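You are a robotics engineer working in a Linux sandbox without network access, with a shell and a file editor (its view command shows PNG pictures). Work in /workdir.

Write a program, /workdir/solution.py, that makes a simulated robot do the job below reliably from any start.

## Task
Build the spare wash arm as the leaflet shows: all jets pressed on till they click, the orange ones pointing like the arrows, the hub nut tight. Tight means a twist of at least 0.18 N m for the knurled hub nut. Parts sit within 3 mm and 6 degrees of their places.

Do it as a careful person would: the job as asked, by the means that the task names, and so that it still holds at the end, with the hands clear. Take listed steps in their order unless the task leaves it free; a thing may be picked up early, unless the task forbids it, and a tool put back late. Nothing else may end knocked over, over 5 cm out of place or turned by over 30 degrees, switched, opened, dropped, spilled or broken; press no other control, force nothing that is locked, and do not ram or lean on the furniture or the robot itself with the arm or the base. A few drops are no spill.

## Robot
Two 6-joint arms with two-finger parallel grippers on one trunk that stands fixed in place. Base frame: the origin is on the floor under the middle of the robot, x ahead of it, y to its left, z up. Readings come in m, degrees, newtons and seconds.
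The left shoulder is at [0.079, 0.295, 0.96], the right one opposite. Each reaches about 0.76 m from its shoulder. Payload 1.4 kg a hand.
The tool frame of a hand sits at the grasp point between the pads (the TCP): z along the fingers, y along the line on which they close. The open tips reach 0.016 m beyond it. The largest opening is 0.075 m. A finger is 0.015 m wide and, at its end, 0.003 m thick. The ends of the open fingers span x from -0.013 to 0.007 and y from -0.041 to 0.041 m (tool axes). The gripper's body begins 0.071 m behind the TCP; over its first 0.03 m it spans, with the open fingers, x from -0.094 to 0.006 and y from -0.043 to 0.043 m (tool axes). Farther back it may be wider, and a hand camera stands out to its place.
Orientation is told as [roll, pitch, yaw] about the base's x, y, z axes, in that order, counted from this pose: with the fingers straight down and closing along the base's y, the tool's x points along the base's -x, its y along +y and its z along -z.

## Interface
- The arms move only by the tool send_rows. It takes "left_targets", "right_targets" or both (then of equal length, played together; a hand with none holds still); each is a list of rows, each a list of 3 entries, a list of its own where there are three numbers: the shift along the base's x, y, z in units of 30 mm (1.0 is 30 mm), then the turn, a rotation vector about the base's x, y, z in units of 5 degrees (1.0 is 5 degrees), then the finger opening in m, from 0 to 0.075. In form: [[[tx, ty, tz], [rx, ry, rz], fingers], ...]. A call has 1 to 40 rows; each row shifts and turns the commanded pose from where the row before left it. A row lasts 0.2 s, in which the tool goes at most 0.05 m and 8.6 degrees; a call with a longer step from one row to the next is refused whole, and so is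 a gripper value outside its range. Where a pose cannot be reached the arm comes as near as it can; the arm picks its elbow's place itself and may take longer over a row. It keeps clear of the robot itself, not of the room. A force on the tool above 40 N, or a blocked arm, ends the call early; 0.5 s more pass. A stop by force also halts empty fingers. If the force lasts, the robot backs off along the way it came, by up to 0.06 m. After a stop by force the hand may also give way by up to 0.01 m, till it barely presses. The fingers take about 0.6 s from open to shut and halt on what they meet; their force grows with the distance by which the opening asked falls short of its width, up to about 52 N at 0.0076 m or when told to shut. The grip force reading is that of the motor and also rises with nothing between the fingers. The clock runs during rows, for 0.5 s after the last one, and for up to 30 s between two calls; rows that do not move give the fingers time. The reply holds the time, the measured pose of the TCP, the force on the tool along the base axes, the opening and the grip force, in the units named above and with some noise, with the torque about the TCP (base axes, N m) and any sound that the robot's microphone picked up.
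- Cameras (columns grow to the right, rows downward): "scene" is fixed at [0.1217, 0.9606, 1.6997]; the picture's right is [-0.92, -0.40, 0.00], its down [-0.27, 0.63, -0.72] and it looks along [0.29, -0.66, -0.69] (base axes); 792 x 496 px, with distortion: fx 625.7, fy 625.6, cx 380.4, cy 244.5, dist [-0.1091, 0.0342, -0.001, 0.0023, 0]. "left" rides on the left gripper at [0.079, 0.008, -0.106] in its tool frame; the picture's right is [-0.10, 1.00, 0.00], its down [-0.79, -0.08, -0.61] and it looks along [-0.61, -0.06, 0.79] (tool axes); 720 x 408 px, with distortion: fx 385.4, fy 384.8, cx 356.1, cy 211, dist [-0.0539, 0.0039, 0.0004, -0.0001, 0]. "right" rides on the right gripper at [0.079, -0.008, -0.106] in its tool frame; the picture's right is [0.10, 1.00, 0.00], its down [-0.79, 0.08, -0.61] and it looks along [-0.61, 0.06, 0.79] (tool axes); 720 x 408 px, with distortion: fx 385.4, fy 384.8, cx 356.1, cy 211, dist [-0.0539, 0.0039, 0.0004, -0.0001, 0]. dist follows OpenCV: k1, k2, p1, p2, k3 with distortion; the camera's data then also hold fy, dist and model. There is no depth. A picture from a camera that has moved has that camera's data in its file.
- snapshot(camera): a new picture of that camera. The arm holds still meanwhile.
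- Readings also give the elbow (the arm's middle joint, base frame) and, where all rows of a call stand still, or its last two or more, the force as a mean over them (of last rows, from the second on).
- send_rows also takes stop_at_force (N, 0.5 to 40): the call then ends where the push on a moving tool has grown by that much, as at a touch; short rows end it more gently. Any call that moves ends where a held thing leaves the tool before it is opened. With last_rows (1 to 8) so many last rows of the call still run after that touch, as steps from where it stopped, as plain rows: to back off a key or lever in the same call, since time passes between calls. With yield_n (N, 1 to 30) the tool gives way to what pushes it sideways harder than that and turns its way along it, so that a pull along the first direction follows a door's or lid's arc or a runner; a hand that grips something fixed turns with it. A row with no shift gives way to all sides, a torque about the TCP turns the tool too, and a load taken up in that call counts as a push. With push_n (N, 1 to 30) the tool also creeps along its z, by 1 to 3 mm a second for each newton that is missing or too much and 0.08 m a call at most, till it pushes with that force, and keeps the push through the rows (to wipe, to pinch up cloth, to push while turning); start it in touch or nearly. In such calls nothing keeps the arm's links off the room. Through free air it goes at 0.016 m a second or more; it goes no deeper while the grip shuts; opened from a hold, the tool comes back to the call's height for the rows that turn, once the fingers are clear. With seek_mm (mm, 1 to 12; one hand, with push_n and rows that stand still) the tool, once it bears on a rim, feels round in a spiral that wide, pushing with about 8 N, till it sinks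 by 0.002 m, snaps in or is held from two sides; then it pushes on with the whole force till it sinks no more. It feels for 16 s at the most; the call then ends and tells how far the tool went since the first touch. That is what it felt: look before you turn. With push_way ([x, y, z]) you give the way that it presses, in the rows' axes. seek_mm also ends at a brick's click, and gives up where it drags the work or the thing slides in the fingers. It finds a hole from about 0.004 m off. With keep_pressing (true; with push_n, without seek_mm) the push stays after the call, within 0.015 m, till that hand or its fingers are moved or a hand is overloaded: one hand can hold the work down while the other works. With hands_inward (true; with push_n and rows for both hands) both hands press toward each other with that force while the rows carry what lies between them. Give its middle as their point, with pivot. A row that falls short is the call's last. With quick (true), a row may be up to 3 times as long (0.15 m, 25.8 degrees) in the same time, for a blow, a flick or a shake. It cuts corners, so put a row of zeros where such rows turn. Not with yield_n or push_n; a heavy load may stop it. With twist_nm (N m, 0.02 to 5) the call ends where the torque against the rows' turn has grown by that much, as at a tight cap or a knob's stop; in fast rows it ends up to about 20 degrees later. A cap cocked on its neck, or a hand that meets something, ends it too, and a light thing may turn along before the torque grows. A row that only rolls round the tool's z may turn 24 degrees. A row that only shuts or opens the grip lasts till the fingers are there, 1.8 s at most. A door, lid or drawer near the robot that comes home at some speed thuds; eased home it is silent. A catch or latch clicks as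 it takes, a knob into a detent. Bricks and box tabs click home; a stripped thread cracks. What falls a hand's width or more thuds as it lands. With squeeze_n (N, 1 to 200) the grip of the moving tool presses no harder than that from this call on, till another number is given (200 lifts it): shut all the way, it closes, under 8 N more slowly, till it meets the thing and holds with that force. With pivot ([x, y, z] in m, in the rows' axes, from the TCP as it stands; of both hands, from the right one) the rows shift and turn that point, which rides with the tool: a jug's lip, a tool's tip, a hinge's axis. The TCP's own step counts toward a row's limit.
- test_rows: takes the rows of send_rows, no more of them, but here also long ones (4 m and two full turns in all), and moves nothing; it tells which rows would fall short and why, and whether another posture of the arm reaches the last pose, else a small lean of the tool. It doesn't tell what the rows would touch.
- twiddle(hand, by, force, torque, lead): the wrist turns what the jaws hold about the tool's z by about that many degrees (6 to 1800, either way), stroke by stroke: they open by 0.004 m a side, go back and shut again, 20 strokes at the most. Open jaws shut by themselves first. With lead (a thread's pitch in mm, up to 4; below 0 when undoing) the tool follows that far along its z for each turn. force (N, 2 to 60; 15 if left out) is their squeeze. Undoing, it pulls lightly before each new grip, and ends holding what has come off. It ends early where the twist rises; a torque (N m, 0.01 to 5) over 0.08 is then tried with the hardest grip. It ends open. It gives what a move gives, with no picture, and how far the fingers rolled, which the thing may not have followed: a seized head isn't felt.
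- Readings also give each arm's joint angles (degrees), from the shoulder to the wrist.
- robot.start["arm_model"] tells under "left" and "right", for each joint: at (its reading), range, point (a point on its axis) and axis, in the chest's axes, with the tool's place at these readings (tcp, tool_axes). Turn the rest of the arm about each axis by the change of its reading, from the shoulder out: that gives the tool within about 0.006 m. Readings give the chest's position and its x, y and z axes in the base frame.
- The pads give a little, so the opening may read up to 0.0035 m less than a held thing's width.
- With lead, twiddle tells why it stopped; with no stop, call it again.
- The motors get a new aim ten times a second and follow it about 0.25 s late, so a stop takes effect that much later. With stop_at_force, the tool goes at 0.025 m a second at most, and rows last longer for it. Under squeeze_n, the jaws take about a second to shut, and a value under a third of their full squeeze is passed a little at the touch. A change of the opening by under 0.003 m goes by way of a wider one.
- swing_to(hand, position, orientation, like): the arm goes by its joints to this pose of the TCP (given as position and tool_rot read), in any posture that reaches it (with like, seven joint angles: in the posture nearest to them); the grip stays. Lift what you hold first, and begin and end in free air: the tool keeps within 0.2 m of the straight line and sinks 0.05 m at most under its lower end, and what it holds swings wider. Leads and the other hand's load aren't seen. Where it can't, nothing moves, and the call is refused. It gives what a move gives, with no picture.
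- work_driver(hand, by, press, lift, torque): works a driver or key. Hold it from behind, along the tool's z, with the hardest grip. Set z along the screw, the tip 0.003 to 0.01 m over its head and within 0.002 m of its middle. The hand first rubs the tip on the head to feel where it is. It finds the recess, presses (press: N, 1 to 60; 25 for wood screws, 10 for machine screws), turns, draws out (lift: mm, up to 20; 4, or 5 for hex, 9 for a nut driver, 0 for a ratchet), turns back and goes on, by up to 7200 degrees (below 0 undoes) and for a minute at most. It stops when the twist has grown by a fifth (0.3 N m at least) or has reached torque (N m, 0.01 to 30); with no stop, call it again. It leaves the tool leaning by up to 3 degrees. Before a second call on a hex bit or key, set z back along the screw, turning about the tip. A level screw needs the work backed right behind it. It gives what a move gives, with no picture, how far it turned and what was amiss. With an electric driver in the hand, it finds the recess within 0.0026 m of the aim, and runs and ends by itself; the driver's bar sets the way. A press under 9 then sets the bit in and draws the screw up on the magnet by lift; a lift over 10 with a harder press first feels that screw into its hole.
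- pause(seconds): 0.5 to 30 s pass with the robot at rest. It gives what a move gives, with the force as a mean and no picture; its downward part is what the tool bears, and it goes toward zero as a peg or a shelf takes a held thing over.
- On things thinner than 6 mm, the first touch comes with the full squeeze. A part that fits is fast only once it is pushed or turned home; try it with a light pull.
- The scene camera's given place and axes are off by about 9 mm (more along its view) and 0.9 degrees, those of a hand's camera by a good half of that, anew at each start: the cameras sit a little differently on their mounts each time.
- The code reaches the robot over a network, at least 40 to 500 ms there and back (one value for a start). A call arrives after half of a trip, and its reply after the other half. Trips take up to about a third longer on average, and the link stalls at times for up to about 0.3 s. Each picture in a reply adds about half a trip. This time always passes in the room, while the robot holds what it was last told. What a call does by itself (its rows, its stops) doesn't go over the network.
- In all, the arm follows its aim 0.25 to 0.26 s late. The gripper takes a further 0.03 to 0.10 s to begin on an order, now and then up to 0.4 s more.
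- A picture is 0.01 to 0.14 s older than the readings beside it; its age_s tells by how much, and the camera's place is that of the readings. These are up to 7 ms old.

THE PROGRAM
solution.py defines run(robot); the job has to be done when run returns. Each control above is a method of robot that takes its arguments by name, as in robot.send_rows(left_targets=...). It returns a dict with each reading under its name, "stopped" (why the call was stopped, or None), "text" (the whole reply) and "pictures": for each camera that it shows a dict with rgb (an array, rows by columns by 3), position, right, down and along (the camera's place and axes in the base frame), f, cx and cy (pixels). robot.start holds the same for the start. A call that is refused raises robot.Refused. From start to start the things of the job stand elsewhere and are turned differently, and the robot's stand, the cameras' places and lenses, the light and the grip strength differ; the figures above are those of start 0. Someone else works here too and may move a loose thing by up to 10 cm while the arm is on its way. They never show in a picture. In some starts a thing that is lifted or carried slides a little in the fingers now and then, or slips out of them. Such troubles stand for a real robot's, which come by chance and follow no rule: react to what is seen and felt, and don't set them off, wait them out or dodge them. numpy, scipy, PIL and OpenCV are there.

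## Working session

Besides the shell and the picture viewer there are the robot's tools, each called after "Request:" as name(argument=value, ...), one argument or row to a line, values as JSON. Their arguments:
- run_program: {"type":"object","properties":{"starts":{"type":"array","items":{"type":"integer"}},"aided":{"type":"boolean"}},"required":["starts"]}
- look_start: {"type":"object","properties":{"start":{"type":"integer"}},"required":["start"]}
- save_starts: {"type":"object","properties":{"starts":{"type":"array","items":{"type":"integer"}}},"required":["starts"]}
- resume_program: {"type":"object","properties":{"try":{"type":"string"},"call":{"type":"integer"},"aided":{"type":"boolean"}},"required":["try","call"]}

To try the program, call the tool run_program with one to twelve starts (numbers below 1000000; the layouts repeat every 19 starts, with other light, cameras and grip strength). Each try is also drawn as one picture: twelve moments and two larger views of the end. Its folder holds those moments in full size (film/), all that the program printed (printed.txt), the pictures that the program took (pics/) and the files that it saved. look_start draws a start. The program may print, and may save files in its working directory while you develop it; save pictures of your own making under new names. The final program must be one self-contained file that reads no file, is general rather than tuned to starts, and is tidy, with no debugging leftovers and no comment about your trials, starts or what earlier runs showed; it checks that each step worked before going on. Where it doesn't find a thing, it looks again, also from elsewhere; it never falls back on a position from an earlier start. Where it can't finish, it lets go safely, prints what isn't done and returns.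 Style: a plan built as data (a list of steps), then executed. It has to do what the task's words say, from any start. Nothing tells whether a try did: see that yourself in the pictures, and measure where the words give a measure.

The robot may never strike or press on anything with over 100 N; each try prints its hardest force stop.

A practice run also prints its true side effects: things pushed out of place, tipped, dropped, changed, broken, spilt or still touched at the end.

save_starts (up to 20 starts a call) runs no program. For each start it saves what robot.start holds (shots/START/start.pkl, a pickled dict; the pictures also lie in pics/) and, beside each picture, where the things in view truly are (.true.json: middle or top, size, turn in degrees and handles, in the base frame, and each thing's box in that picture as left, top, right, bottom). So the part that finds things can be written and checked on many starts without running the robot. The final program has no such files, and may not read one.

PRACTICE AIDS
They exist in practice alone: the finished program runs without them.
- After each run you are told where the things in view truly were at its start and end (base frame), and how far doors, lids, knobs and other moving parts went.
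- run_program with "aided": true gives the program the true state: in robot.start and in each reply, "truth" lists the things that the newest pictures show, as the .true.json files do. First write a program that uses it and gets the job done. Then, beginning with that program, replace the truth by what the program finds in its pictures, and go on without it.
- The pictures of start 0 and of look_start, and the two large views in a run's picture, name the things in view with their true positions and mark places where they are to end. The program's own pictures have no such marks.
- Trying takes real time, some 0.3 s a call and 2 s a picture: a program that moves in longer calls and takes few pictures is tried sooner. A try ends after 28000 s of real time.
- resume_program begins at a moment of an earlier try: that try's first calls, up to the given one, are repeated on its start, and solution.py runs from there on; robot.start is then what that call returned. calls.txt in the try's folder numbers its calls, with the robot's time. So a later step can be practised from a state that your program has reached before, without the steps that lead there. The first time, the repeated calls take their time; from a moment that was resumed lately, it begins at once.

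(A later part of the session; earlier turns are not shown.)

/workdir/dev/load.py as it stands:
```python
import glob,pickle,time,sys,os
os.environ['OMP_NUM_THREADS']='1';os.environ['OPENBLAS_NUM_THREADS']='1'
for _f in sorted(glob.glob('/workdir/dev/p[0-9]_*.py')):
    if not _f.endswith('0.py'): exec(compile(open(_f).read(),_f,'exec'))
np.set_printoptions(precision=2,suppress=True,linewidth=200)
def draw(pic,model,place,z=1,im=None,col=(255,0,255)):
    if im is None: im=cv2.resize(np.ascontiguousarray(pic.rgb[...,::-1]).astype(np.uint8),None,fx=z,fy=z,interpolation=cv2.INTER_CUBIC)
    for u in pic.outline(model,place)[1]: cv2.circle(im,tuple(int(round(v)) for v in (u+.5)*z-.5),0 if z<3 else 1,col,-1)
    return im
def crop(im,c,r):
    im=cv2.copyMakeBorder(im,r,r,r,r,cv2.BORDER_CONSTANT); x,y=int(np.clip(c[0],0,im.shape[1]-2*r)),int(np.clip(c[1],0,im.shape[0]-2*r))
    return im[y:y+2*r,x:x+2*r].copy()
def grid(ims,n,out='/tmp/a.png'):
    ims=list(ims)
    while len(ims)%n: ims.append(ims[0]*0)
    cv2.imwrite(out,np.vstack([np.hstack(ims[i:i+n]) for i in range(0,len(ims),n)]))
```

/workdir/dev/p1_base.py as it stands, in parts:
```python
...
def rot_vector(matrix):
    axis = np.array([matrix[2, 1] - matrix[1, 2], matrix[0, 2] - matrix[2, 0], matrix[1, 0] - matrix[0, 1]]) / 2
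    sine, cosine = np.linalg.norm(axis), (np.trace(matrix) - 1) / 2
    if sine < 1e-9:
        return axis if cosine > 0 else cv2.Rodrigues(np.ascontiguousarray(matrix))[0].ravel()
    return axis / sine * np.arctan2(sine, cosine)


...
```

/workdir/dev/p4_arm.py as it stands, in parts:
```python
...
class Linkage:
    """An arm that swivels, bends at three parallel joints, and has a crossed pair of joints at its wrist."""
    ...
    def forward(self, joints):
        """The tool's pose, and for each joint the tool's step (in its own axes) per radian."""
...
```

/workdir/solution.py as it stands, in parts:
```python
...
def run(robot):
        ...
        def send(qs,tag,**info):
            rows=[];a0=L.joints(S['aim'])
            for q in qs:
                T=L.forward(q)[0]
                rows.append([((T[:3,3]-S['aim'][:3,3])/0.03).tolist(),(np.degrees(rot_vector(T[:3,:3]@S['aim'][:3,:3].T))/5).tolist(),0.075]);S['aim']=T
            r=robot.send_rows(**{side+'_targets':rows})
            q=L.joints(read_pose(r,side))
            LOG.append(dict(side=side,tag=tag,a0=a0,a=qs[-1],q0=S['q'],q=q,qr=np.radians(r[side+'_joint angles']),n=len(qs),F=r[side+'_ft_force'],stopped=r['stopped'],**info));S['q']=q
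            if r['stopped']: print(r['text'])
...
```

Request:
run_program(
  starts=[4,23],
  aided=true,
)

```text
start 4: the program crashed; ended at 128 s after 75 calls; force stops 0; side effects: none; picture: runs/005_start4/film.png
truly, at the start (base frame, m): drive jet middle [0.324, 0.096, 0.756], turned 21.0 degrees; slip ring middle [0.36, 0.306, 0.752], turned -46.0 degrees; bearing collar middle [0.4, 0.07, 0.754], turned -90.0 degrees; hub seal middle [0.441, -0.056, 0.752], turned -165.0 degrees; round jet middle [0.391, -0.027, 0.756], turned -137.0 degrees; round jet middle [0.526, 0.312, 0.756], turned -80.0 degrees; round jet middle [0.328, 0.029, 0.756], turned -178.0 degrees; round jet middle [0.327, -0.074, 0.756], turned -27.0 degrees; drive jet middle [0.443, 0.165, 0.756], turned 58.0 degrees; knurled hub nut middle [0.308, -0.023, 0.756], turned 101.0 degrees; green work board middle [0.48, 0.05, 0.744], turned -90.0 degrees; spare wash arm middle [0.515, 0.05, 0.778], turned -90.0 degrees
truly, at the end (base frame, m): drive jet middle [0.324, 0.096, 0.756], turned 21.0 degrees; slip ring middle [0.36, 0.306, 0.752], turned -46.0 degrees; bearing collar middle [0.4, 0.07, 0.754], turned -90.0 degrees; hub seal middle [0.441, -0.056, 0.752], turned -165.0 degrees; round jet middle [0.391, -0.027, 0.756], turned -137.0 degrees; round jet middle [0.526, 0.312, 0.756], turned -80.0 degrees; round jet middle [0.328, 0.029, 0.756], turned -178.0 degrees; round jet middle [0.327, -0.074, 0.756], turned -27.0 degrees; drive jet middle [0.443, 0.165, 0.756], turned 58.0 degrees; knurled hub nut middle [0.308, -0.023, 0.756], turned 101.0 degrees; spare wash arm middle [0.515, 0.05, 0.778], turned -90.0 degrees; green work board middle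 [0.48, 0.05, 0.744], turned -90.0 degrees; leaflet middle [0.826, 0.087, 0.873], turned -84.0 degrees
Traceback (most recent call last):
  File "solution.py", line 28, in run
    q0=S['q']; send(ramp(q0+SLACK*s,q0+d+SLACK*s,n),'step',size=size,d=d)
               ~~~~^^^^^^^^^^^^^^^^^^^^^^^^^^^^^^^^^^^^^^^^^^^^^^^^^^^^^^
  File "solution.py", line 13, in send
    r=robot.send_rows(**{side+'_targets':rows})
Refused: row 1 steps farther than a row can; nothing moved

start 23: the program crashed; ended at 89 s after 53 calls; force stops 0; side effects: none; picture: runs/005_start23/film.png
truly, at the start (base frame, m): drive jet middle [0.324, 0.096, 0.756], turned 21.0 degrees; slip ring middle [0.36, 0.306, 0.752], turned -46.0 degrees; bearing collar middle [0.4, 0.07, 0.754], turned -90.0 degrees; hub seal middle [0.441, -0.056, 0.752], turned -165.0 degrees; round jet middle [0.391, -0.027, 0.756], turned -137.0 degrees; round jet middle [0.526, 0.312, 0.756], turned -80.0 degrees; round jet middle [0.328, 0.029, 0.756], turned -178.0 degrees; round jet middle [0.327, -0.074, 0.756], turned -27.0 degrees; drive jet middle [0.443, 0.165, 0.756], turned 58.0 degrees; knurled hub nut middle [0.308, -0.023, 0.756], turned 101.0 degrees; green work board middle [0.48, 0.05, 0.744], turned -90.0 degrees; spare wash arm middle [0.515, 0.05, 0.778], turned -90.0 degrees
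truly, at the end (base frame, m): drive jet middle [0.324, 0.096, 0.756], turned 21.0 degrees; slip ring middle [0.36, 0.306, 0.752], turned -46.0 degrees; bearing collar middle [0.4, 0.07, 0.754], turned -90.0 degrees; hub seal middle [0.441, -0.056, 0.752], turned -165.0 degrees; round jet middle [0.391, -0.027, 0.756], turned -137.0 degrees; round jet middle [0.526, 0.312, 0.756], turned -80.0 degrees; round jet middle [0.328, 0.029, 0.756], turned -178.0 degrees; round jet middle [0.327, -0.074, 0.756], turned -27.0 degrees; drive jet middle [0.443, 0.165, 0.756], turned 58.0 degrees; knurled hub nut middle [0.308, -0.023, 0.756], turned 101.0 degrees; green work board middle [0.48, 0.05, 0.744], turned -90.0 degrees; spare wash arm middle [0.515, 0.05, 0.778], turned -90.0 degrees
Traceback (most recent call last):
  File "solution.py", line 28, in run
    q0=S['q']; send(ramp(q0+SLACK*s,q0+d+SLACK*s,n),'step',size=size,d=d)
               ~~~~^^^^^^^^^^^^^^^^^^^^^^^^^^^^^^^^^^^^^^^^^^^^^^^^^^^^^^
  File "solution.py", line 13, in send
    r=robot.send_rows(**{side+'_targets':rows})
Refused: row 1 steps farther than a row can; nothing moved
```

```bash
cd /workdir; python3 - <<'EOF'
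s=open('solution.py').read()
s=s.replace("""                rows.append([((T[:3,3]-S['aim'][:3,3])/0.03).tolist(),(np.degrees(rot_vector(T[:3,:3]@S['aim'][:3,:3].T))/5).tolist(),0.075]);S['aim']=T""",
"""                a,b=(T[:3,3]-S['aim'][:3,3])/0.03,np.degrees(rot_vector(T[:3,:3]@S['aim'][:3,:3].T))/5
                m=int(max(np.linalg.norm(a),np.linalg.norm(b))/1.6)+1
                rows+=[[(a/m).tolist(),(b/m).tolist(),0.075]]*m;S['aim']=T""")
open('solution.py','w').write(s)
EOF
```

```text
(no output)
```

Request:
run_program(
  starts=[4,6],
)

```text
start 4: the program ran to its end; ended at 440 s after 250 calls; force stops 0; side effects: none; picture: runs/006_start4/film.png
truly, at the start (base frame, m): drive jet middle [0.324, 0.096, 0.756], turned 21.0 degrees; slip ring middle [0.36, 0.306, 0.752], turned -46.0 degrees; bearing collar middle [0.4, 0.07, 0.754], turned -90.0 degrees; hub seal middle [0.441, -0.056, 0.752], turned -165.0 degrees; round jet middle [0.391, -0.027, 0.756], turned -137.0 degrees; round jet middle [0.526, 0.312, 0.756], turned -80.0 degrees; round jet middle [0.328, 0.029, 0.756], turned -178.0 degrees; round jet middle [0.327, -0.074, 0.756], turned -27.0 degrees; drive jet middle [0.443, 0.165, 0.756], turned 58.0 degrees; knurled hub nut middle [0.308, -0.023, 0.756], turned 101.0 degrees; green work board middle [0.48, 0.05, 0.744], turned -90.0 degrees; spare wash arm middle [0.515, 0.05, 0.778], turned -90.0 degrees
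truly, at the end (base frame, m): drive jet middle [0.324, 0.096, 0.756], turned 21.0 degrees; slip ring middle [0.36, 0.306, 0.752], turned -46.0 degrees; bearing collar middle [0.4, 0.07, 0.754], turned -90.0 degrees; hub seal middle [0.441, -0.056, 0.752], turned -165.0 degrees; round jet middle [0.391, -0.027, 0.756], turned -137.0 degrees; round jet middle [0.526, 0.312, 0.756], turned -80.0 degrees; round jet middle [0.328, 0.029, 0.756], turned -178.0 degrees; round jet middle [0.327, -0.074, 0.756], turned -27.0 degrees; drive jet middle [0.443, 0.165, 0.756], turned 58.0 degrees; knurled hub nut middle [0.308, -0.023, 0.756], turned 101.0 degrees

start 6: the program ran to its end; ended at 456 s after 250 calls; force stops 0; side effects: none; picture: runs/006_start6/film.png
truly, at the start (base frame, m): drive jet middle [0.325, 0.166, 0.756], turned 170.0 degrees; slip ring middle [0.447, 0.217, 0.752], turned 9.0 degrees; bearing collar middle [0.386, 0.316, 0.754], turned -16.0 degrees; hub seal middle [0.375, -0.002, 0.752], turned -90.0 degrees; round jet middle [0.434, 0.011, 0.756], turned -126.0 degrees; round jet middle [0.322, -0.044, 0.756], turned 90.0 degrees; round jet middle [0.325, 0.048, 0.756], turned 1.0 degrees; round jet middle [0.523, -0.22, 0.756], turned 27.0 degrees; drive jet middle [0.335, -0.121, 0.756], turned -64.0 degrees; knurled hub nut middle [0.375, -0.07, 0.756], turned -90.0 degrees; green work board middle [0.48, 0.05, 0.744], turned -90.0 degrees; spare wash arm middle [0.515, 0.05, 0.778], turned -90.0 degrees
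truly, at the end (base frame, m): drive jet middle [0.325, 0.166, 0.756], turned 170.0 degrees; slip ring middle [0.447, 0.217, 0.752], turned 9.0 degrees; bearing collar middle [0.386, 0.316, 0.754], turned -16.0 degrees; hub seal middle [0.375, -0.002, 0.752], turned -90.0 degrees; round jet middle [0.434, 0.011, 0.756], turned -126.0 degrees; round jet middle [0.322, -0.044, 0.756], turned 90.0 degrees; round jet middle [0.325, 0.048, 0.756], turned 1.0 degrees; round jet middle [0.523, -0.22, 0.756], turned 27.0 degrees; drive jet middle [0.335, -0.121, 0.756], turned -64.0 degrees; knurled hub nut middle [0.375, -0.07, 0.756], turned -90.0 degrees; green work board middle [0.48, 0.05, 0.744], turned -90.0 degrees; spare wash arm middle [0.515, 0.05, 0.778], turned -90.0 degrees
```

```bash
cd /workdir; cat > dev/t15.py <<'EOF'
exec(open('/workdir/dev/load.py').read())
for run in('006_start4','006_start6'):
    G=pickle.load(open(f'/workdir/runs/{run}/log.pkl','rb'))
    for side in('left','right'):
        print(run,side)
        for size in(0.15,0.5,2.0):
            for n in(2,4,9):
                E=[e for e in G if e['side']==side and e['tag']=='step' and e['size']==size and e['n']==n]
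                s=np.array([np.sign(e['d']) for e in E]);lag=np.degrees([e['a']-e['q'] for e in E])
                pos=np.array([lag[s[:,j]>0,j].mean() for j in range(6)]);neg=np.array([lag[s[:,j]<0,j].mean() for j in range(6)])
                res=lag-np.where(s>0,pos,neg)
                print(size,n,'half',(pos-neg)/2,'mid',(pos+neg)/2,'sd',res.std(0),'moved',np.mean([(e['q']-e['q0'])/e['d'] for e in E],0))
        print('wait',np.degrees([np.abs(e['q']-e['q0']) for e in G if e['side']==side and e['tag']=='wait']).max(0))
EOF
python3 dev/t15.py
```

```text
006_start4 left
0.15 2 half [0.17 0.85 0.33 0.32 0.26 0.24] mid [-0.08  0.02 -0.25 -0.08 -0.05 -0.14] sd [0.11 0.11 0.24 0.24 0.16 0.21] moved [2.1  1.3  4.16 2.68 2.12 2.42]
0.15 4 half [0.19 0.86 0.41 0.32 0.32 0.37] mid [-0.03  0.09 -0.15 -0.11 -0.07  0.01] sd [0.07 0.17 0.27 0.15 0.11 0.12] moved [2.24 1.34 2.47 2.45 1.68 1.87]
0.15 9 half [0.21 0.75 0.27 0.3  0.3  0.32] mid [-0.03  0.02 -0.09 -0.14 -0.06 -0.07] sd [0.12 0.22 0.37 0.21 0.13 0.09] moved [2.12 2.2  3.13 2.89 1.68 1.92]
0.5 2 half [0.29 0.84 0.49 0.34 0.28 0.25] mid [-0.05  0.05  0.02 -0.2  -0.07 -0.14] sd [0.17 0.25 0.31 0.23 0.08 0.23] moved [1.15 1.11 1.39 1.17 1.23 1.38]
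0.5 4 half [0.27 0.74 0.28 0.44 0.33 0.38] mid [-0.07  0.13 -0.26 -0.14 -0.07 -0.09] sd [0.12 0.14 0.28 0.14 0.13 0.15] moved [1.12 1.36 1.72 1.26 1.15 1.26]
0.5 9 half [0.29 0.75 0.31 0.17 0.34 0.36] mid [-0.08  0.07 -0.19 -0.13 -0.06 -0.19] sd [0.09 0.22 0.36 0.29 0.11 0.09] moved [1.15 1.4  1.8  1.76 1.09 1.5 ]
2.0 2 half [0.23 1.05 0.43 0.48 0.34 0.36] mid [-0.06  0.31 -0.23 -0.22  0.02 -0.03] sd [0.11 0.31 0.36 0.25 0.11 0.2 ] moved [1.06 1.01 1.11 1.04 1.03 1.07]
2.0 4 half [0.33 0.81 0.31 0.52 0.41 0.37] mid [-0.04  0.11 -0.11 -0.07 -0.04 -0.14] sd [0.14 0.17 0.29 0.4  0.18 0.18] moved [1.01 1.04 1.17 1.01 1.   1.09]
2.0 9 half [0.25 0.74 0.35 0.76 0.38 0.39] mid [-0.11  0.   -0.03  0.06 -0.08 -0.09] sd [0.12 0.18 0.31 0.18 0.15 0.13] moved [1.05 1.09 1.17 0.92 1.01 1.02]
wait [0.05 0.22 0.41 0.28 0.1  0.06]
006_start4 right
0.15 2 half [0.17 0.75 0.54 0.26 0.32 0.39] mid [ 0.06 -0.21  0.12  0.02  0.02  0.11] sd [0.11 0.14 0.25 0.19 0.14 0.16] moved [2.15 2.05 2.13 2.93 1.6  1.84]
0.15 4 half [0.23 0.79 0.26 0.19 0.33 0.37] mid [ 0.03 -0.19  0.23 -0.11 -0.02  0.06] sd [0.11 0.1  0.34 0.17 0.14 0.14] moved [2.05 2.09 3.3  3.6  1.66 2.03]
0.15 9 half [0.23 0.79 0.37 0.25 0.31 0.48] mid [ 0.09 -0.23  0.18 -0.13  0.05  0.13] sd [0.1  0.22 0.34 0.26 0.11 0.17] moved [1.97 2.05 3.51 2.76 1.59 1.8 ]
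0.5 2 half [0.38 0.81 0.48 0.31 0.37 0.41] mid [ 0.02 -0.34  0.21 -0.    0.04  0.1 ] sd [0.09 0.34 0.34 0.19 0.11 0.14] moved [0.95 1.42 1.14 1.55 1.06 1.09]
0.5 4 half [0.34 0.84 0.39 0.38 0.43 0.45] mid [ 0.11 -0.41  0.32 -0.14  0.09  0.14] sd [0.11 0.12 0.29 0.2  0.13 0.15] moved [1.02 0.84 1.55 1.32 0.99 1.  ]
0.5 9 half [0.3  0.72 0.15 0.31 0.47 0.42] mid [ 0.03 -0.51  0.23 -0.17  0.03  0.05] sd [0.11 0.25 0.35 0.22 0.12 0.2 ] moved [1.11 1.34 2.15 1.55 0.86 1.15]
2.0 2 half [0.35 0.9  0.38 0.44 0.38 0.42] mid [ 0.09 -0.35 -0.04 -0.12 -0.01  0.12] sd [0.12 0.31 0.61 0.36 0.13 0.18] moved [0.99 1.02 1.1  1.1  1.01 1.05]
2.0 4 half [0.24 0.81 0.67 0.39 0.38 0.49] mid [ 0.07 -0.46  0.42 -0.22  0.    0.1 ] sd [0.15 0.23 0.29 0.29 0.15 0.22] moved [1.05 0.96 1.06 1.08 1.01 1.04]
2.0 9 half [0.37 0.83 0.52 0.43 0.39 0.5 ] mid [ 0.04 -0.52  0.38 -0.22 -0.    0.1 ] sd [0.12 0.18 0.26 0.29 0.12 0.18] moved [0.98 1.   1.01 1.05 1.   0.96]
wait [0.02 0.08 0.11 0.14 0.1  0.08]
006_start6 left
0.15 2 half [-0.1   0.64  0.36  0.66  0.17  0.29] mid [-0.39 -0.35  0.25  0.14 -0.6  -0.32] sd [0.27 0.32 0.56 0.64 0.72 0.34] moved [3.4  2.73 2.   0.43 4.34 1.78]
0.15 4 half [ 0.08  0.25  0.34 -0.07  0.07  0.21] mid [-0.28 -0.71  0.69  0.2  -0.52 -0.35] sd [0.37 0.38 0.96 0.86 0.64 0.41] moved [3.02 4.3  4.57 5.06 4.02 2.41]
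0.15 9 half [ 0.14  0.86 -0.31  0.22  0.05  0.14] mid [-0.25 -0.58  0.83  0.08 -0.56 -0.51] sd [0.41 0.79 1.76 0.65 0.77 0.31] moved [3.32 0.71 9.98 3.25 3.81 1.49]
0.5 2 half [ 0.24  0.69  0.61  0.15  0.04 -0.12] mid [-0.16 -0.32  0.58  0.02 -0.52 -0.56] sd [0.39 0.49 0.53 0.89 0.6  0.16] moved [1.23 1.49 1.15 1.68 1.69 1.85]
0.5 4 half [ 0.21  0.72 -0.16  0.02  0.07  0.44] mid [-0.27 -0.62  0.62  0.42 -0.57 -0.31] sd [0.4  0.75 0.89 0.54 0.69 0.43] moved [1.13 1.36 2.81 1.81 1.55 1.13]
0.5 9 half [0.35 0.55 0.15 0.25 0.01 0.38] mid [-0.25 -0.62  0.84  0.26 -0.75 -0.33] sd [0.33 0.51 1.07 0.98 0.71 0.46] moved [1.09 1.43 1.36 1.69 1.75 1.64]
2.0 2 half [0.39 0.78 0.55 0.1  0.1  0.41] mid [-0.43 -0.77  0.77  0.33 -0.49 -0.53] sd [0.66 0.6  0.92 1.16 0.72 0.66] moved [1.   0.85 1.04 1.22 1.08 1.09]
2.0 4 half [ 0.39  0.97  0.64 -0.11  0.88  0.5 ] mid [-0.28 -0.44  0.29  0.69 -1.02 -0.37] sd [0.47 0.61 1.1  0.97 1.25 0.52] moved [0.98 1.01 0.99 1.3  0.89 1.05]
2.0 9 half [ 0.26  0.98 -0.14  0.77  0.51  0.68] mid [-0.34 -1.09  1.07  0.61 -0.83 -0.36] sd [0.46 0.99 1.42 0.9  0.85 0.51] moved [1.03 0.95 1.51 1.11 0.88 0.78]
wait [0.06 0.16 0.23 0.11 0.1  0.3 ]
006_start6 right
0.15 2 half [0.13 0.89 0.44 0.38 0.36 0.29] mid [ 0.04 -0.01 -0.24  0.2   0.01 -0.02] sd [0.09 0.11 0.27 0.26 0.11 0.17] moved [2.4  1.08 1.91 2.66 1.32 2.48]
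0.15 4 half [0.15 0.73 0.33 0.28 0.43 0.33] mid [ 0.04  0.   -0.33  0.17 -0.04  0.01] sd [0.11 0.16 0.17 0.26 0.11 0.09] moved [2.67 2.24 4.03 2.87 0.86 2.23]
0.15 9 half [0.14 0.71 0.37 0.32 0.32 0.35] mid [ 0.08  0.09 -0.4   0.26 -0.01 -0.01] sd [0.1  0.12 0.14 0.16 0.13 0.13] moved [2.5  2.28 1.92 2.99 1.52 1.85]
0.5 2 half [0.28 1.   0.64 0.34 0.36 0.36] mid [ 0.04 -0.1  -0.37  0.18  0.06 -0.1 ] sd [0.12 0.12 0.24 0.25 0.09 0.12] moved [1.15 0.88 1.35 1.39 1.09 1.43]
0.5 4 half [0.22 0.92 0.43 0.27 0.44 0.39] mid [ 0.06  0.02 -0.29  0.15  0.03 -0.  ] sd [0.07 0.2  0.3  0.31 0.15 0.13] moved [1.25 1.   1.49 1.75 0.93 1.22]
0.5 9 half [0.24 0.88 0.32 0.28 0.41 0.37] mid [ 0.06 -0.06 -0.37  0.16 -0.02 -0.09] sd [0.12 0.1  0.17 0.22 0.17 0.17] moved [1.23 1.04 1.61 1.57 1.02 1.29]
2.0 2 half [0.16 0.83 0.47 0.29 0.46 0.33] mid [ 0.09 -0.03 -0.32  0.24  0.05  0.  ] sd [0.12 0.35 0.38 0.28 0.18 0.14] moved [1.09 1.04 0.97 1.05 0.97 1.1 ]
2.0 4 half [0.17 0.82 0.45 0.39 0.38 0.31] mid [-0.05  0.11 -0.4   0.14 -0.1  -0.1 ] sd [0.07 0.29 0.24 0.31 0.09 0.16] moved [1.11 1.07 1.04 1.09 1.   1.08]
2.0 9 half [0.18 0.92 0.38 0.51 0.45 0.24] mid [ 0.1   0.12 -0.5   0.32  0.04  0.02] sd [0.12 0.15 0.3  0.28 0.14 0.11] moved [1.05 0.99 1.18 1.04 0.96 1.13]
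wait [0.04 0.09 0.18 0.13 0.05 0.02]
```

```bash
cd /workdir; cat > /tmp/t.py <<'EOF'
exec(open('/workdir/dev/load.py').read())
for run,side in(('006_start6','left'),('006_start4','right')):
    G=[e for e in pickle.load(open(f'/workdir/runs/{run}/log.pkl','rb')) if e['side']==side]
    for e in (G[:22]+G[30:35]+G[61:66]+G[92:97] if side=='left' else G[:32]):
        print(e['tag'],e['n'],e.get('size'),'da',np.degrees(e['a']-e['a0']),'dq',np.degrees(e['q']-e['q0']),'lag',np.degrees(e['a']-e['q']),np.degrees(e['q']).round() if e['tag']=='go' else '')
EOF
python3 /tmp/t.py
```

```text
go 15 None da [-24.57  12.42   3.38 -35.18 -13.82 -50.49] dq [-24.44  11.55   2.79 -34.53 -13.48 -50.04] lag [-0.12  0.88  0.6  -0.66 -0.35 -0.45] [ -7.  27.  92.  40.  77. -32.]
step 2 0.15 da [-0.37 -1.93  0.16 -0.07 -0.21  1.08] dq [-0.32 -0.05  0.06 -0.1  -0.23  0.37] lag [-0.18 -1.    0.7  -0.62 -0.33  0.26] 
step 2 0.5 da [-0.57  2.38 -1.76 -0.36 -0.65 -1.2 ] dq [-0.65  0.43 -0.76 -0.18 -0.73 -0.65] lag [-0.09  0.94 -0.3  -0.8  -0.24 -0.28] 
step 2 2.0 da [-2.54 -3.88 -2.08  2.94  3.21  2.8 ] dq [-2.44 -1.97 -1.89  2.19  2.93  1.96] lag [-0.18 -0.97 -0.49 -0.05  0.04  0.56] 
step 4 0.15 da [-0.33 -0.11 -0.27  0.75 -0.58  0.04] dq [-0.24 -0.2  -0.04  0.15 -0.4   0.45] lag [-0.27 -0.88 -0.72  0.55 -0.14  0.16] 
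step 4 0.5 da [-0.51  2.39  1.87  0.5  -0.84  0.73] dq [-0.61  0.8   0.47  0.66 -0.63  0.47] lag [-0.17  0.71  0.68  0.39 -0.35  0.42] 
step 4 2.0 da [ 2.14  2.56 -2.96  1.66  3.17  2.51] dq [ 1.94  2.33 -1.43  1.42  2.57  2.63] lag [ 0.03  0.94 -0.85  0.63  0.25  0.3 ] 
step 9 0.15 da [ 0.42  0.13  0.03 -1.36  0.28 -0.93] dq [ 0.26  0.5  -0.64 -0.34  0.26 -0.05] lag [ 0.2   0.56 -0.18 -0.39  0.27 -0.57] 
step 9 0.5 da [0.54 0.83 1.45 1.42 0.66 1.43] dq [0.65 0.93 0.82 0.96 0.71 0.74] lag [0.1  0.47 0.44 0.07 0.22 0.12] 
step 9 2.0 da [-2.92  2.63 -2.79  2.8   1.83  2.77] dq [-2.58  2.41 -1.96  2.51  1.71  2.62] lag [-0.24  0.68 -0.39  0.37  0.35  0.28] 
step 2 0.15 da [-0.26 -1.72  1.2   0.3  -0.89 -0.89] dq [-0.22 -0.03  0.06  0.56 -0.32 -0.18] lag [-0.27 -1.    0.75  0.11 -0.22 -0.43] 
step 2 0.5 da [ 1.16 -0.36  0.46 -1.21  1.1  -0.69] dq [ 0.51 -0.14  0.32 -0.42  0.53 -0.44] lag [ 0.38 -1.22  0.89 -0.68  0.35 -0.67] 
step 2 2.0 da [-2.79  3.76 -4.14  2.92 -2.46 -1.33] dq [-2.25  1.56 -2.74  1.62 -2.01 -1.57] lag [-0.15  0.98 -0.5   0.62 -0.1  -0.42] 
step 4 0.15 da [ 0.62 -2.01  1.29  0.09 -0.45  1.08] dq [ 0.34 -0.02  0.36  0.58 -0.1   0.32] lag [ 0.13 -1.02  0.43  0.13 -0.45  0.34] 
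step 4 0.5 da [-0.97  2.38  0.6   0.83  1.28 -1.29] dq [-0.7   0.49  0.8   0.81  0.35 -0.6 ] lag [-0.13  0.87  0.24  0.15  0.48 -0.34] 
step 4 2.0 da [ 2.81 -4.12  2.72  2.52 -3.39  3.07] dq [ 2.43 -2.06  2.23  2.61 -2.65  2.24] lag [ 0.25 -1.19  0.73  0.05 -0.25  0.48] 
step 9 0.15 da [-0.73  2.21  0.07 -0.78 -0.29 -1.16] dq [-0.31  0.62  0.05 -0.27 -0.31 -0.26] lag [-0.16  0.4   0.76 -0.46 -0.22 -0.42] 
step 9 0.5 da [ 0.98  0.94  0.5  -0.48 -0.75  1.32] dq [ 0.58  0.93  0.54 -0.49 -0.73  0.67] lag [ 0.24  0.41  0.71 -0.45 -0.24  0.24] 
step 9 2.0 da [ 1.98 -3.88  2.09 -2.33 -2.19  2.03] dq [ 1.89 -2.17  1.81 -1.95 -2.06  1.92] lag [ 0.33 -1.3   0.99 -0.83 -0.37  0.35] 
step 2 0.15 da [-0.88  0.23 -0.2   1.54  0.9  -1.  ] dq [-0.33 -0.13  0.28  0.43  0.28 -0.26] lag [-0.21 -0.94  0.5   0.28  0.26 -0.38] 
step 2 0.5 da [ 1.2   2.28 -1.73 -1.32 -1.07 -0.75] dq [ 0.6   0.38 -0.65 -0.68 -0.54 -0.65] lag [ 0.39  0.95 -0.57 -0.35 -0.27 -0.47] 
step 2 2.0 da [-2.46 -4.27  3.35 -2.57 -2.29  2.8 ] dq [-1.95 -1.74  1.63 -1.95 -2.26  1.75] lag [-0.11 -1.58  1.15 -0.97 -0.29  0.58] 
wait 5 None da [0. 0. 0. 0. 0. 0.] dq [ 0.   -0.01 -0.01  0.02  0.    0.  ] lag [ 0.36 -0.7   0.22 -0.54  0.62 -0.32] 
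go 15 None da [10.95 -6.7   8.83  3.06 17.6  48.59] dq [11.   -6.48  8.41  2.31 17.91 47.64] lag [ 0.31 -0.92  0.63  0.2   0.31  0.64] [  4.  22. 101.  42.  94.  15.]
step 2 0.15 da [-0.79 -0.12 -1.39 -0.86  0.22 -0.  ] dq [-0.43 -0.19 -0.93 -0.2   0.12  0.16] lag [-0.03 -0.85  0.17 -0.46  0.4   0.48] 
step 2 0.5 da [-0.68 -0.65  0.85  1.39 -1.44 -1.57] dq [-0.75 -0.62  0.32  0.63 -0.74 -0.79] lag [ 0.04 -0.88  0.7   0.3  -0.3  -0.29] 
step 2 2.0 da [ 2.11 -2.47  1.85 -2.34 -2.62 -2.36] dq [ 1.75 -2.44  1.65 -1.32 -2.73 -2.28] lag [ 0.41 -0.91  0.9  -0.73 -0.19 -0.36] 
wait 5 None da [0. 0. 0. 0. 0. 0.] dq [-0.01  0.07 -0.08  0.11 -0.03 -0.  ] lag [ 0.08  0.68  0.68 -0.81 -0.04  0.07] 
go 15 None da [ -9.56  37.27 -62.05  36.28  -2.82   8.77] dq [ -9.35  37.63 -62.12  35.56  -2.54   8.56] lag [-0.13  0.31  0.75 -0.1  -0.31  0.28] [-5. 58. 38. 79. 92. 24.]
step 2 0.15 da [-0.34  0.71  0.07  0.76  0.85 -0.91] dq [-0.27  0.74 -0.33  1.09  0.4  -0.33] lag [-0.19  0.28  1.16 -0.42  0.13 -0.3 ] 
step 2 0.5 da [ 0.99  1.07  0.06 -0.57  0.83 -0.72] dq [ 0.43  1.67 -0.94  0.34  0.71 -0.35] lag [ 0.39 -0.32  2.15 -1.33  0.25 -0.67] 
step 2 2.0 da [ 1.94  3.19  0.94  3.45  2.06 -1.88] dq [ 2.26  3.45  0.27  3.26  2.09 -2.  ] lag [ 0.08 -0.59  2.83 -1.15  0.22 -0.54] 
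wait 5 None da [0. 0. 0. 0. 0. 0.] dq [0. 0. 0. 0. 0. 0.] lag [-0.97 -1.06 -1.47  2.95 -1.66 -1.78] 
go 15 None da [ 12.61 -27.54  47.86 -20.38   0.23   2.9 ] dq [ 12.42 -26.67  46.24 -19.23  -0.32   2.32] lag [-0.77 -1.93  0.15  1.8  -1.12 -1.2 ] [ 8. 33. 87. 57. 93. 29.]
step 2 0.15 da [ 1.3   3.02  0.67 -1.07  1.65  0.53] dq [ 1.41  1.52  0.33 -0.7   1.44  0.27] lag [-0.87 -0.43  0.49  1.43 -0.91 -0.93] 
step 2 0.5 da [ 0.09  1.92 -1.69 -2.57  0.04  1.91] dq [ 0.05  2.06 -0.86 -2.63  0.18  1.79] lag [-0.82 -0.57 -0.34  1.49 -1.05 -0.81] 
step 2 2.0 da [-2.1   3.97  2.56 -4.61 -1.07 -2.17] dq [-1.63  3.76  1.86 -4.76 -0.62 -1.2 ] lag [-1.29 -0.36  0.36  1.64 -1.5  -1.77] 
go 15 None da [-14.23  31.97 -31.91 -13.18   5.72 -12.37] dq [-13.97  31.18 -31.47 -12.78   5.27 -12.  ] lag [-0.26  0.79 -0.44 -0.4   0.45 -0.37] [20. 51. 52. 63. 95. 21.]
step 2 0.15 da [ 0.76 -1.88 -0.32 -0.34 -1.04 -0.28] dq [ 0.33  0.1  -0.83 -0.37 -0.34 -0.16] lag [ 0.17 -1.19  0.07 -0.36 -0.25 -0.49] 
step 2 0.5 da [-1.01  2.58  1.14  1.33 -0.72  1.49] dq [-0.4   0.18  1.02  0.56 -0.69  0.55] lag [-0.43  1.21  0.18  0.41 -0.27  0.45] 
step 2 2.0 da [-1.8   1.42 -2.3   2.29 -2.28 -3.55] dq [-1.95  1.32 -0.38  1.69 -2.02 -2.59] lag [-0.28  1.31 -1.74  1.   -0.54 -0.51] 
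step 4 0.15 da [ 0.74 -0.27  2.56 -1.67  0.    1.19] dq [ 0.36  0.31  0.33 -0.31  0.04  0.28] lag [ 0.1   0.73  0.5  -0.36 -0.58  0.41] 
step 4 0.5 da [ 0.63 -2.23 -1.59 -0.6  -0.32  0.59] dq [ 0.34 -0.38 -1.35 -0.36 -0.77  0.31] lag [ 0.39 -1.13  0.25 -0.6  -0.13  0.69] 
step 4 2.0 da [ 2.03  3.81  2.98  3.01 -2.73 -3.37] dq [ 2.24  2.24  2.27  2.76 -2.27 -2.19] lag [ 0.18  0.44  0.96 -0.34 -0.59 -0.5 ] 
step 9 0.15 da [ 0.31  0.64 -0.11 -0.39  1.14 -0.18] dq [ 0.22 -0.01  0.92 -0.82  0.27 -0.18] lag [ 0.27  1.09 -0.08  0.09  0.27 -0.5 ] 
step 9 0.5 da [ 0.5   0.37  1.14  0.98 -1.26 -0.55] dq [ 0.59  0.74  1.15  0.87 -0.66 -0.76] lag [ 0.18  0.72 -0.09  0.2  -0.33 -0.28] 
step 9 2.0 da [ 1.61  1.63  2.42 -2.82  2.64 -1.86] dq [ 1.47  1.75  1.97 -2.22  1.94 -1.54] lag [ 0.33  0.6   0.36 -0.4   0.36 -0.61] 
step 2 0.15 da [ 0.19 -1.61 -1.16 -0.27  0.22  1.29] dq [ 0.11 -0.23  0.09 -0.46  0.06  0.21] lag [ 0.4  -0.77 -0.89 -0.21  0.52  0.47] 
step 2 0.5 da [-1.35  2.11  1.96  1.34 -1.56  0.44] dq [-0.47  0.33  0.72  0.66 -0.58  0.63] lag [-0.48  1.01  0.35  0.46 -0.46  0.29] 
step 2 2.0 da [ 3.13  1.45 -2.85  2.01  3.41 -3.01] dq [ 2.25  1.79 -1.61  2.1   2.68 -2.35] lag [ 0.4   0.66 -0.88  0.37  0.26 -0.37] 
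step 4 0.15 da [-0.91  0.35  1.65  0.35  0.32 -0.29] dq [-0.36  0.45  0.62  0.82  0.17 -0.08] lag [-0.15  0.57  0.15 -0.1   0.41 -0.58] 
step 4 0.5 da [ 1.13  0.93  0.98  1.23 -1.23  1.7 ] dq [ 0.72  0.74  0.88  1.08 -0.52  0.65] lag [ 0.26  0.75  0.25  0.05 -0.3   0.48] 
step 4 2.0 da [ 1.81 -3.46 -2.89  2.14  2.42 -3.44] dq [ 1.85 -1.82 -1.81  1.7   1.83 -2.37] lag [ 0.22 -0.88 -0.82  0.49  0.29 -0.59] 
step 9 0.15 da [ 0.27  1.96  0.01 -1.18  0.28 -0.07] dq [ 0.07  0.41 -0.49 -0.13  0.06 -0.23] lag [ 0.42  0.67 -0.33 -0.56  0.51 -0.43] 
step 9 0.5 da [-1.39 -2.12 -0.72  1.68 -1.44 -0.58] dq [-0.53 -0.3  -0.42  0.81 -0.39 -0.44] lag [-0.43 -1.15 -0.62  0.32 -0.54 -0.57] 
step 9 2.0 da [ 2.79 -2.27 -1.67  1.8   2.83 -1.95] dq [ 2.   -2.25 -2.23  2.3   1.94 -1.95] lag [ 0.36 -1.17 -0.07 -0.18  0.36 -0.57] 
step 2 0.15 da [ 0.17  0.16 -0.72 -0.53 -0.86  1.26] dq [ 0.24 -0.05 -0.58 -0.51 -0.33  0.25] lag [ 0.28 -0.96 -0.21 -0.2  -0.17  0.44] 
step 2 0.5 da [-1.03  2.23  1.41 -0.97  1.16 -1.3 ] dq [-0.36  0.71  0.45 -0.69  0.75 -0.56] lag [-0.38  0.56  0.76 -0.48  0.23 -0.3 ] 
step 2 2.0 da [ 2.86 -3.91 -3.88  3.62 -2.43  2.76] dq [ 2.35 -2.06 -1.93  2.5  -1.62  2.14] lag [ 0.13 -1.29 -1.2   0.63 -0.58  0.32] 
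step 4 0.15 da [-0.66  2.35  1.97  0.05  1.14 -0.99] dq [-0.29  0.49  0.97  0.58  0.14 -0.3 ] lag [-0.24  0.57 -0.19  0.1   0.42 -0.36] 
step 4 0.5 da [-0.75 -2.08  1.24  0.83 -1.43  1.39] dq [-0.67 -0.19  0.67  0.48 -0.63  0.71] lag [-0.32 -1.32  0.37  0.45 -0.38  0.32] 
step 4 2.0 da [ 2.11  4.54 -2.52 -3.18  2.85 -3.11] dq [ 1.59  2.67 -1.84 -2.29  2.2  -2.27] lag [ 0.2   0.55 -0.31 -0.43  0.28 -0.52] 
step 9 0.15 da [ 0.32  0.47 -0.45 -0.24 -0.87 -0.16] dq [ 0.1   0.73 -0.94 -0.16 -0.34 -0.21] lag [ 0.43  0.3   0.18 -0.51 -0.25 -0.47] 
step 9 0.5 da [ 0.37 -1.62  0.88 -0.54  1.1   1.6 ] dq [ 0.45 -0.26  0.99 -1.07  0.44  0.86] lag [ 0.35 -1.06  0.07  0.03  0.41  0.27] 
step 9 2.0 da [2.48 3.96 2.68 2.56 1.41 2.77] dq [2.49 2.54 1.67 2.62 1.47 2.45] lag [ 0.34  0.36  1.08 -0.03  0.35  0.59] 
go 5 None da [-15.31  -9.51  -1.82 -12.51  -2.73   8.19] dq [-14.77  -7.66  -1.77 -11.84  -1.89   8.33] lag [-0.2  -1.49  1.03 -0.7  -0.49  0.46] [19. 53. 51. 64. 96. 20.]
wait 5 None da [0. 0. 0. 0. 0. 0.] dq [-0.02 -0.08  0.1  -0.06 -0.1  -0.02] lag [-0.19 -1.41  0.94 -0.64 -0.39  0.48] 
wait 5 None da [0. 0. 0. 0. 0. 0.] dq [-0.01 -0.01  0.    0.01 -0.   -0.01] lag [-0.17 -1.4   0.94 -0.65 -0.39  0.49] 
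go 15 None da [ -6.94 -30.95  50.95 -26.2   -5.99 -22.98] dq [ -6.72 -30.98  50.99 -26.48  -5.78 -22.02] lag [-0.39 -1.36  0.89 -0.37 -0.6  -0.47] [ 13.  22. 102.  37.  90.  -2.]
```

```bash
cd /workdir; cat > /tmp/t.py <<'EOF'
exec(open('/workdir/dev/load.py').read())
for run,k in(('006_start4',4),('006_start6',6)):
  st=pickle.load(open(f'/workdir/shots/{k}/start.pkl','rb'))
  for side in('left','right'):
    if k==6 and side=='left': continue
    L=Linkage(st,side)
    G=[e for e in pickle.load(open(f'/workdir/runs/{run}/log.pkl','rb')) if e['side']==side]
    d=np.degrees([e['qr'][[0,1,3,4,5,6]]-e['q'] for e in G]);print(side,'qr-q',d.mean(0),d.std(0))
    E=[e for e in G if e['tag']=='step']
    s=np.array([np.sign(e['d']) for e in E]);lag=np.degrees([e['a']-e['q'] for e in E])
    X=np.c_[s,np.ones(len(s))];c=np.linalg.lstsq(X,lag,rcond=None)[0];print(c.T);res=lag-X@c;print('res',res.std(0));print(np.corrcoef(res.T))
    C=np.array([(lambda T,J:T[:3,:3]@(J@np.radians(r))[:3])(*L.forward(e['q'])) for e,r in zip(E,res)])*1e3
    print('cart',C.std(0))
EOF
python3 /tmp/t.py
```

```text
left qr-q [ 0.   -0.04  0.08 -0.02  0.   -0.  ] [0.03 0.06 0.09 0.07 0.05 0.04]
[[ 0.25 -0.01  0.    0.01 -0.    0.   -0.06]
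 [-0.01  0.81  0.    0.01 -0.02 -0.01  0.08]
 [ 0.04 -0.08  0.36 -0.05  0.01 -0.03 -0.16]
 [-0.04  0.04  0.    0.39 -0.02  0.04 -0.13]
 [-0.   -0.01 -0.01  0.03  0.32  0.01 -0.06]
 [-0.02 -0.04 -0.02  0.03 -0.01  0.32 -0.09]]
res [0.13 0.23 0.32 0.28 0.14 0.17]
[[ 1.   -0.3   0.22  0.05  0.48  0.65]
 [-0.3   1.   -0.53  0.05 -0.11 -0.28]
 [ 0.22 -0.53  1.   -0.35  0.15  0.2 ]
 [ 0.05  0.05 -0.35  1.    0.07  0.08]
 [ 0.48 -0.11  0.15  0.07  1.    0.33]
 [ 0.65 -0.28  0.2   0.08  0.33  1.  ]]
cart [1.39 0.86 1.36]
right qr-q [ 0.01 -0.06  0.08 -0.03  0.02  0.02] [0.04 0.06 0.08 0.07 0.05 0.04]
[[ 0.29 -0.02 -0.   -0.01  0.02  0.    0.07]
 [-0.03  0.82  0.02  0.02  0.01 -0.04 -0.36]
 [-0.02 -0.07  0.45 -0.1   0.02  0.05  0.23]
 [ 0.01  0.04  0.01  0.33 -0.02 -0.01 -0.11]
 [ 0.01  0.    0.   -0.02  0.37  0.03  0.02]
 [-0.   -0.01  0.   -0.01 -0.01  0.43  0.1 ]]
res [0.13 0.25 0.38 0.27 0.14 0.18]
[[ 1.   -0.35  0.2   0.    0.54  0.63]
 [-0.35  1.   -0.6   0.37 -0.19 -0.31]
 [ 0.2  -0.6   1.   -0.68  0.14  0.19]
 [ 0.    0.37 -0.68  1.   -0.02 -0.  ]
 [ 0.54 -0.19  0.14 -0.02  1.    0.43]
 [ 0.63 -0.31  0.19 -0.    0.43  1.  ]]
cart [1.27 0.89 1.6 ]
right qr-q [-0.    0.   -0.01 -0.   -0.   -0.  ] [0.04 0.05 0.07 0.06 0.04 0.05]
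[[ 0.19 -0.01 -0.   -0.    0.03  0.03  0.05]
 [ 0.02  0.84  0.03 -0.01  0.04 -0.03  0.01]
 [-0.05 -0.08  0.43 -0.01 -0.05  0.02 -0.35]
 [ 0.05  0.1   0.    0.35  0.06 -0.02  0.19]
 [ 0.    0.01  0.    0.01  0.4   0.06  0.  ]
 [-0.02 -0.    0.01 -0.01  0.01  0.33 -0.03]]
res [0.11 0.21 0.26 0.24 0.14 0.15]
[[ 1.    0.02 -0.1   0.08  0.34  0.39]
 [ 0.02  1.   -0.58  0.27 -0.08  0.07]
 [-0.1  -0.58  1.   -0.49  0.08  0.05]
 [ 0.08  0.27 -0.49  1.   -0.   -0.  ]
 [ 0.34 -0.08  0.08 -0.    1.    0.19]
 [ 0.39  0.07  0.05 -0.    0.19  1.  ]]
cart [1.11 0.91 1.25]
```

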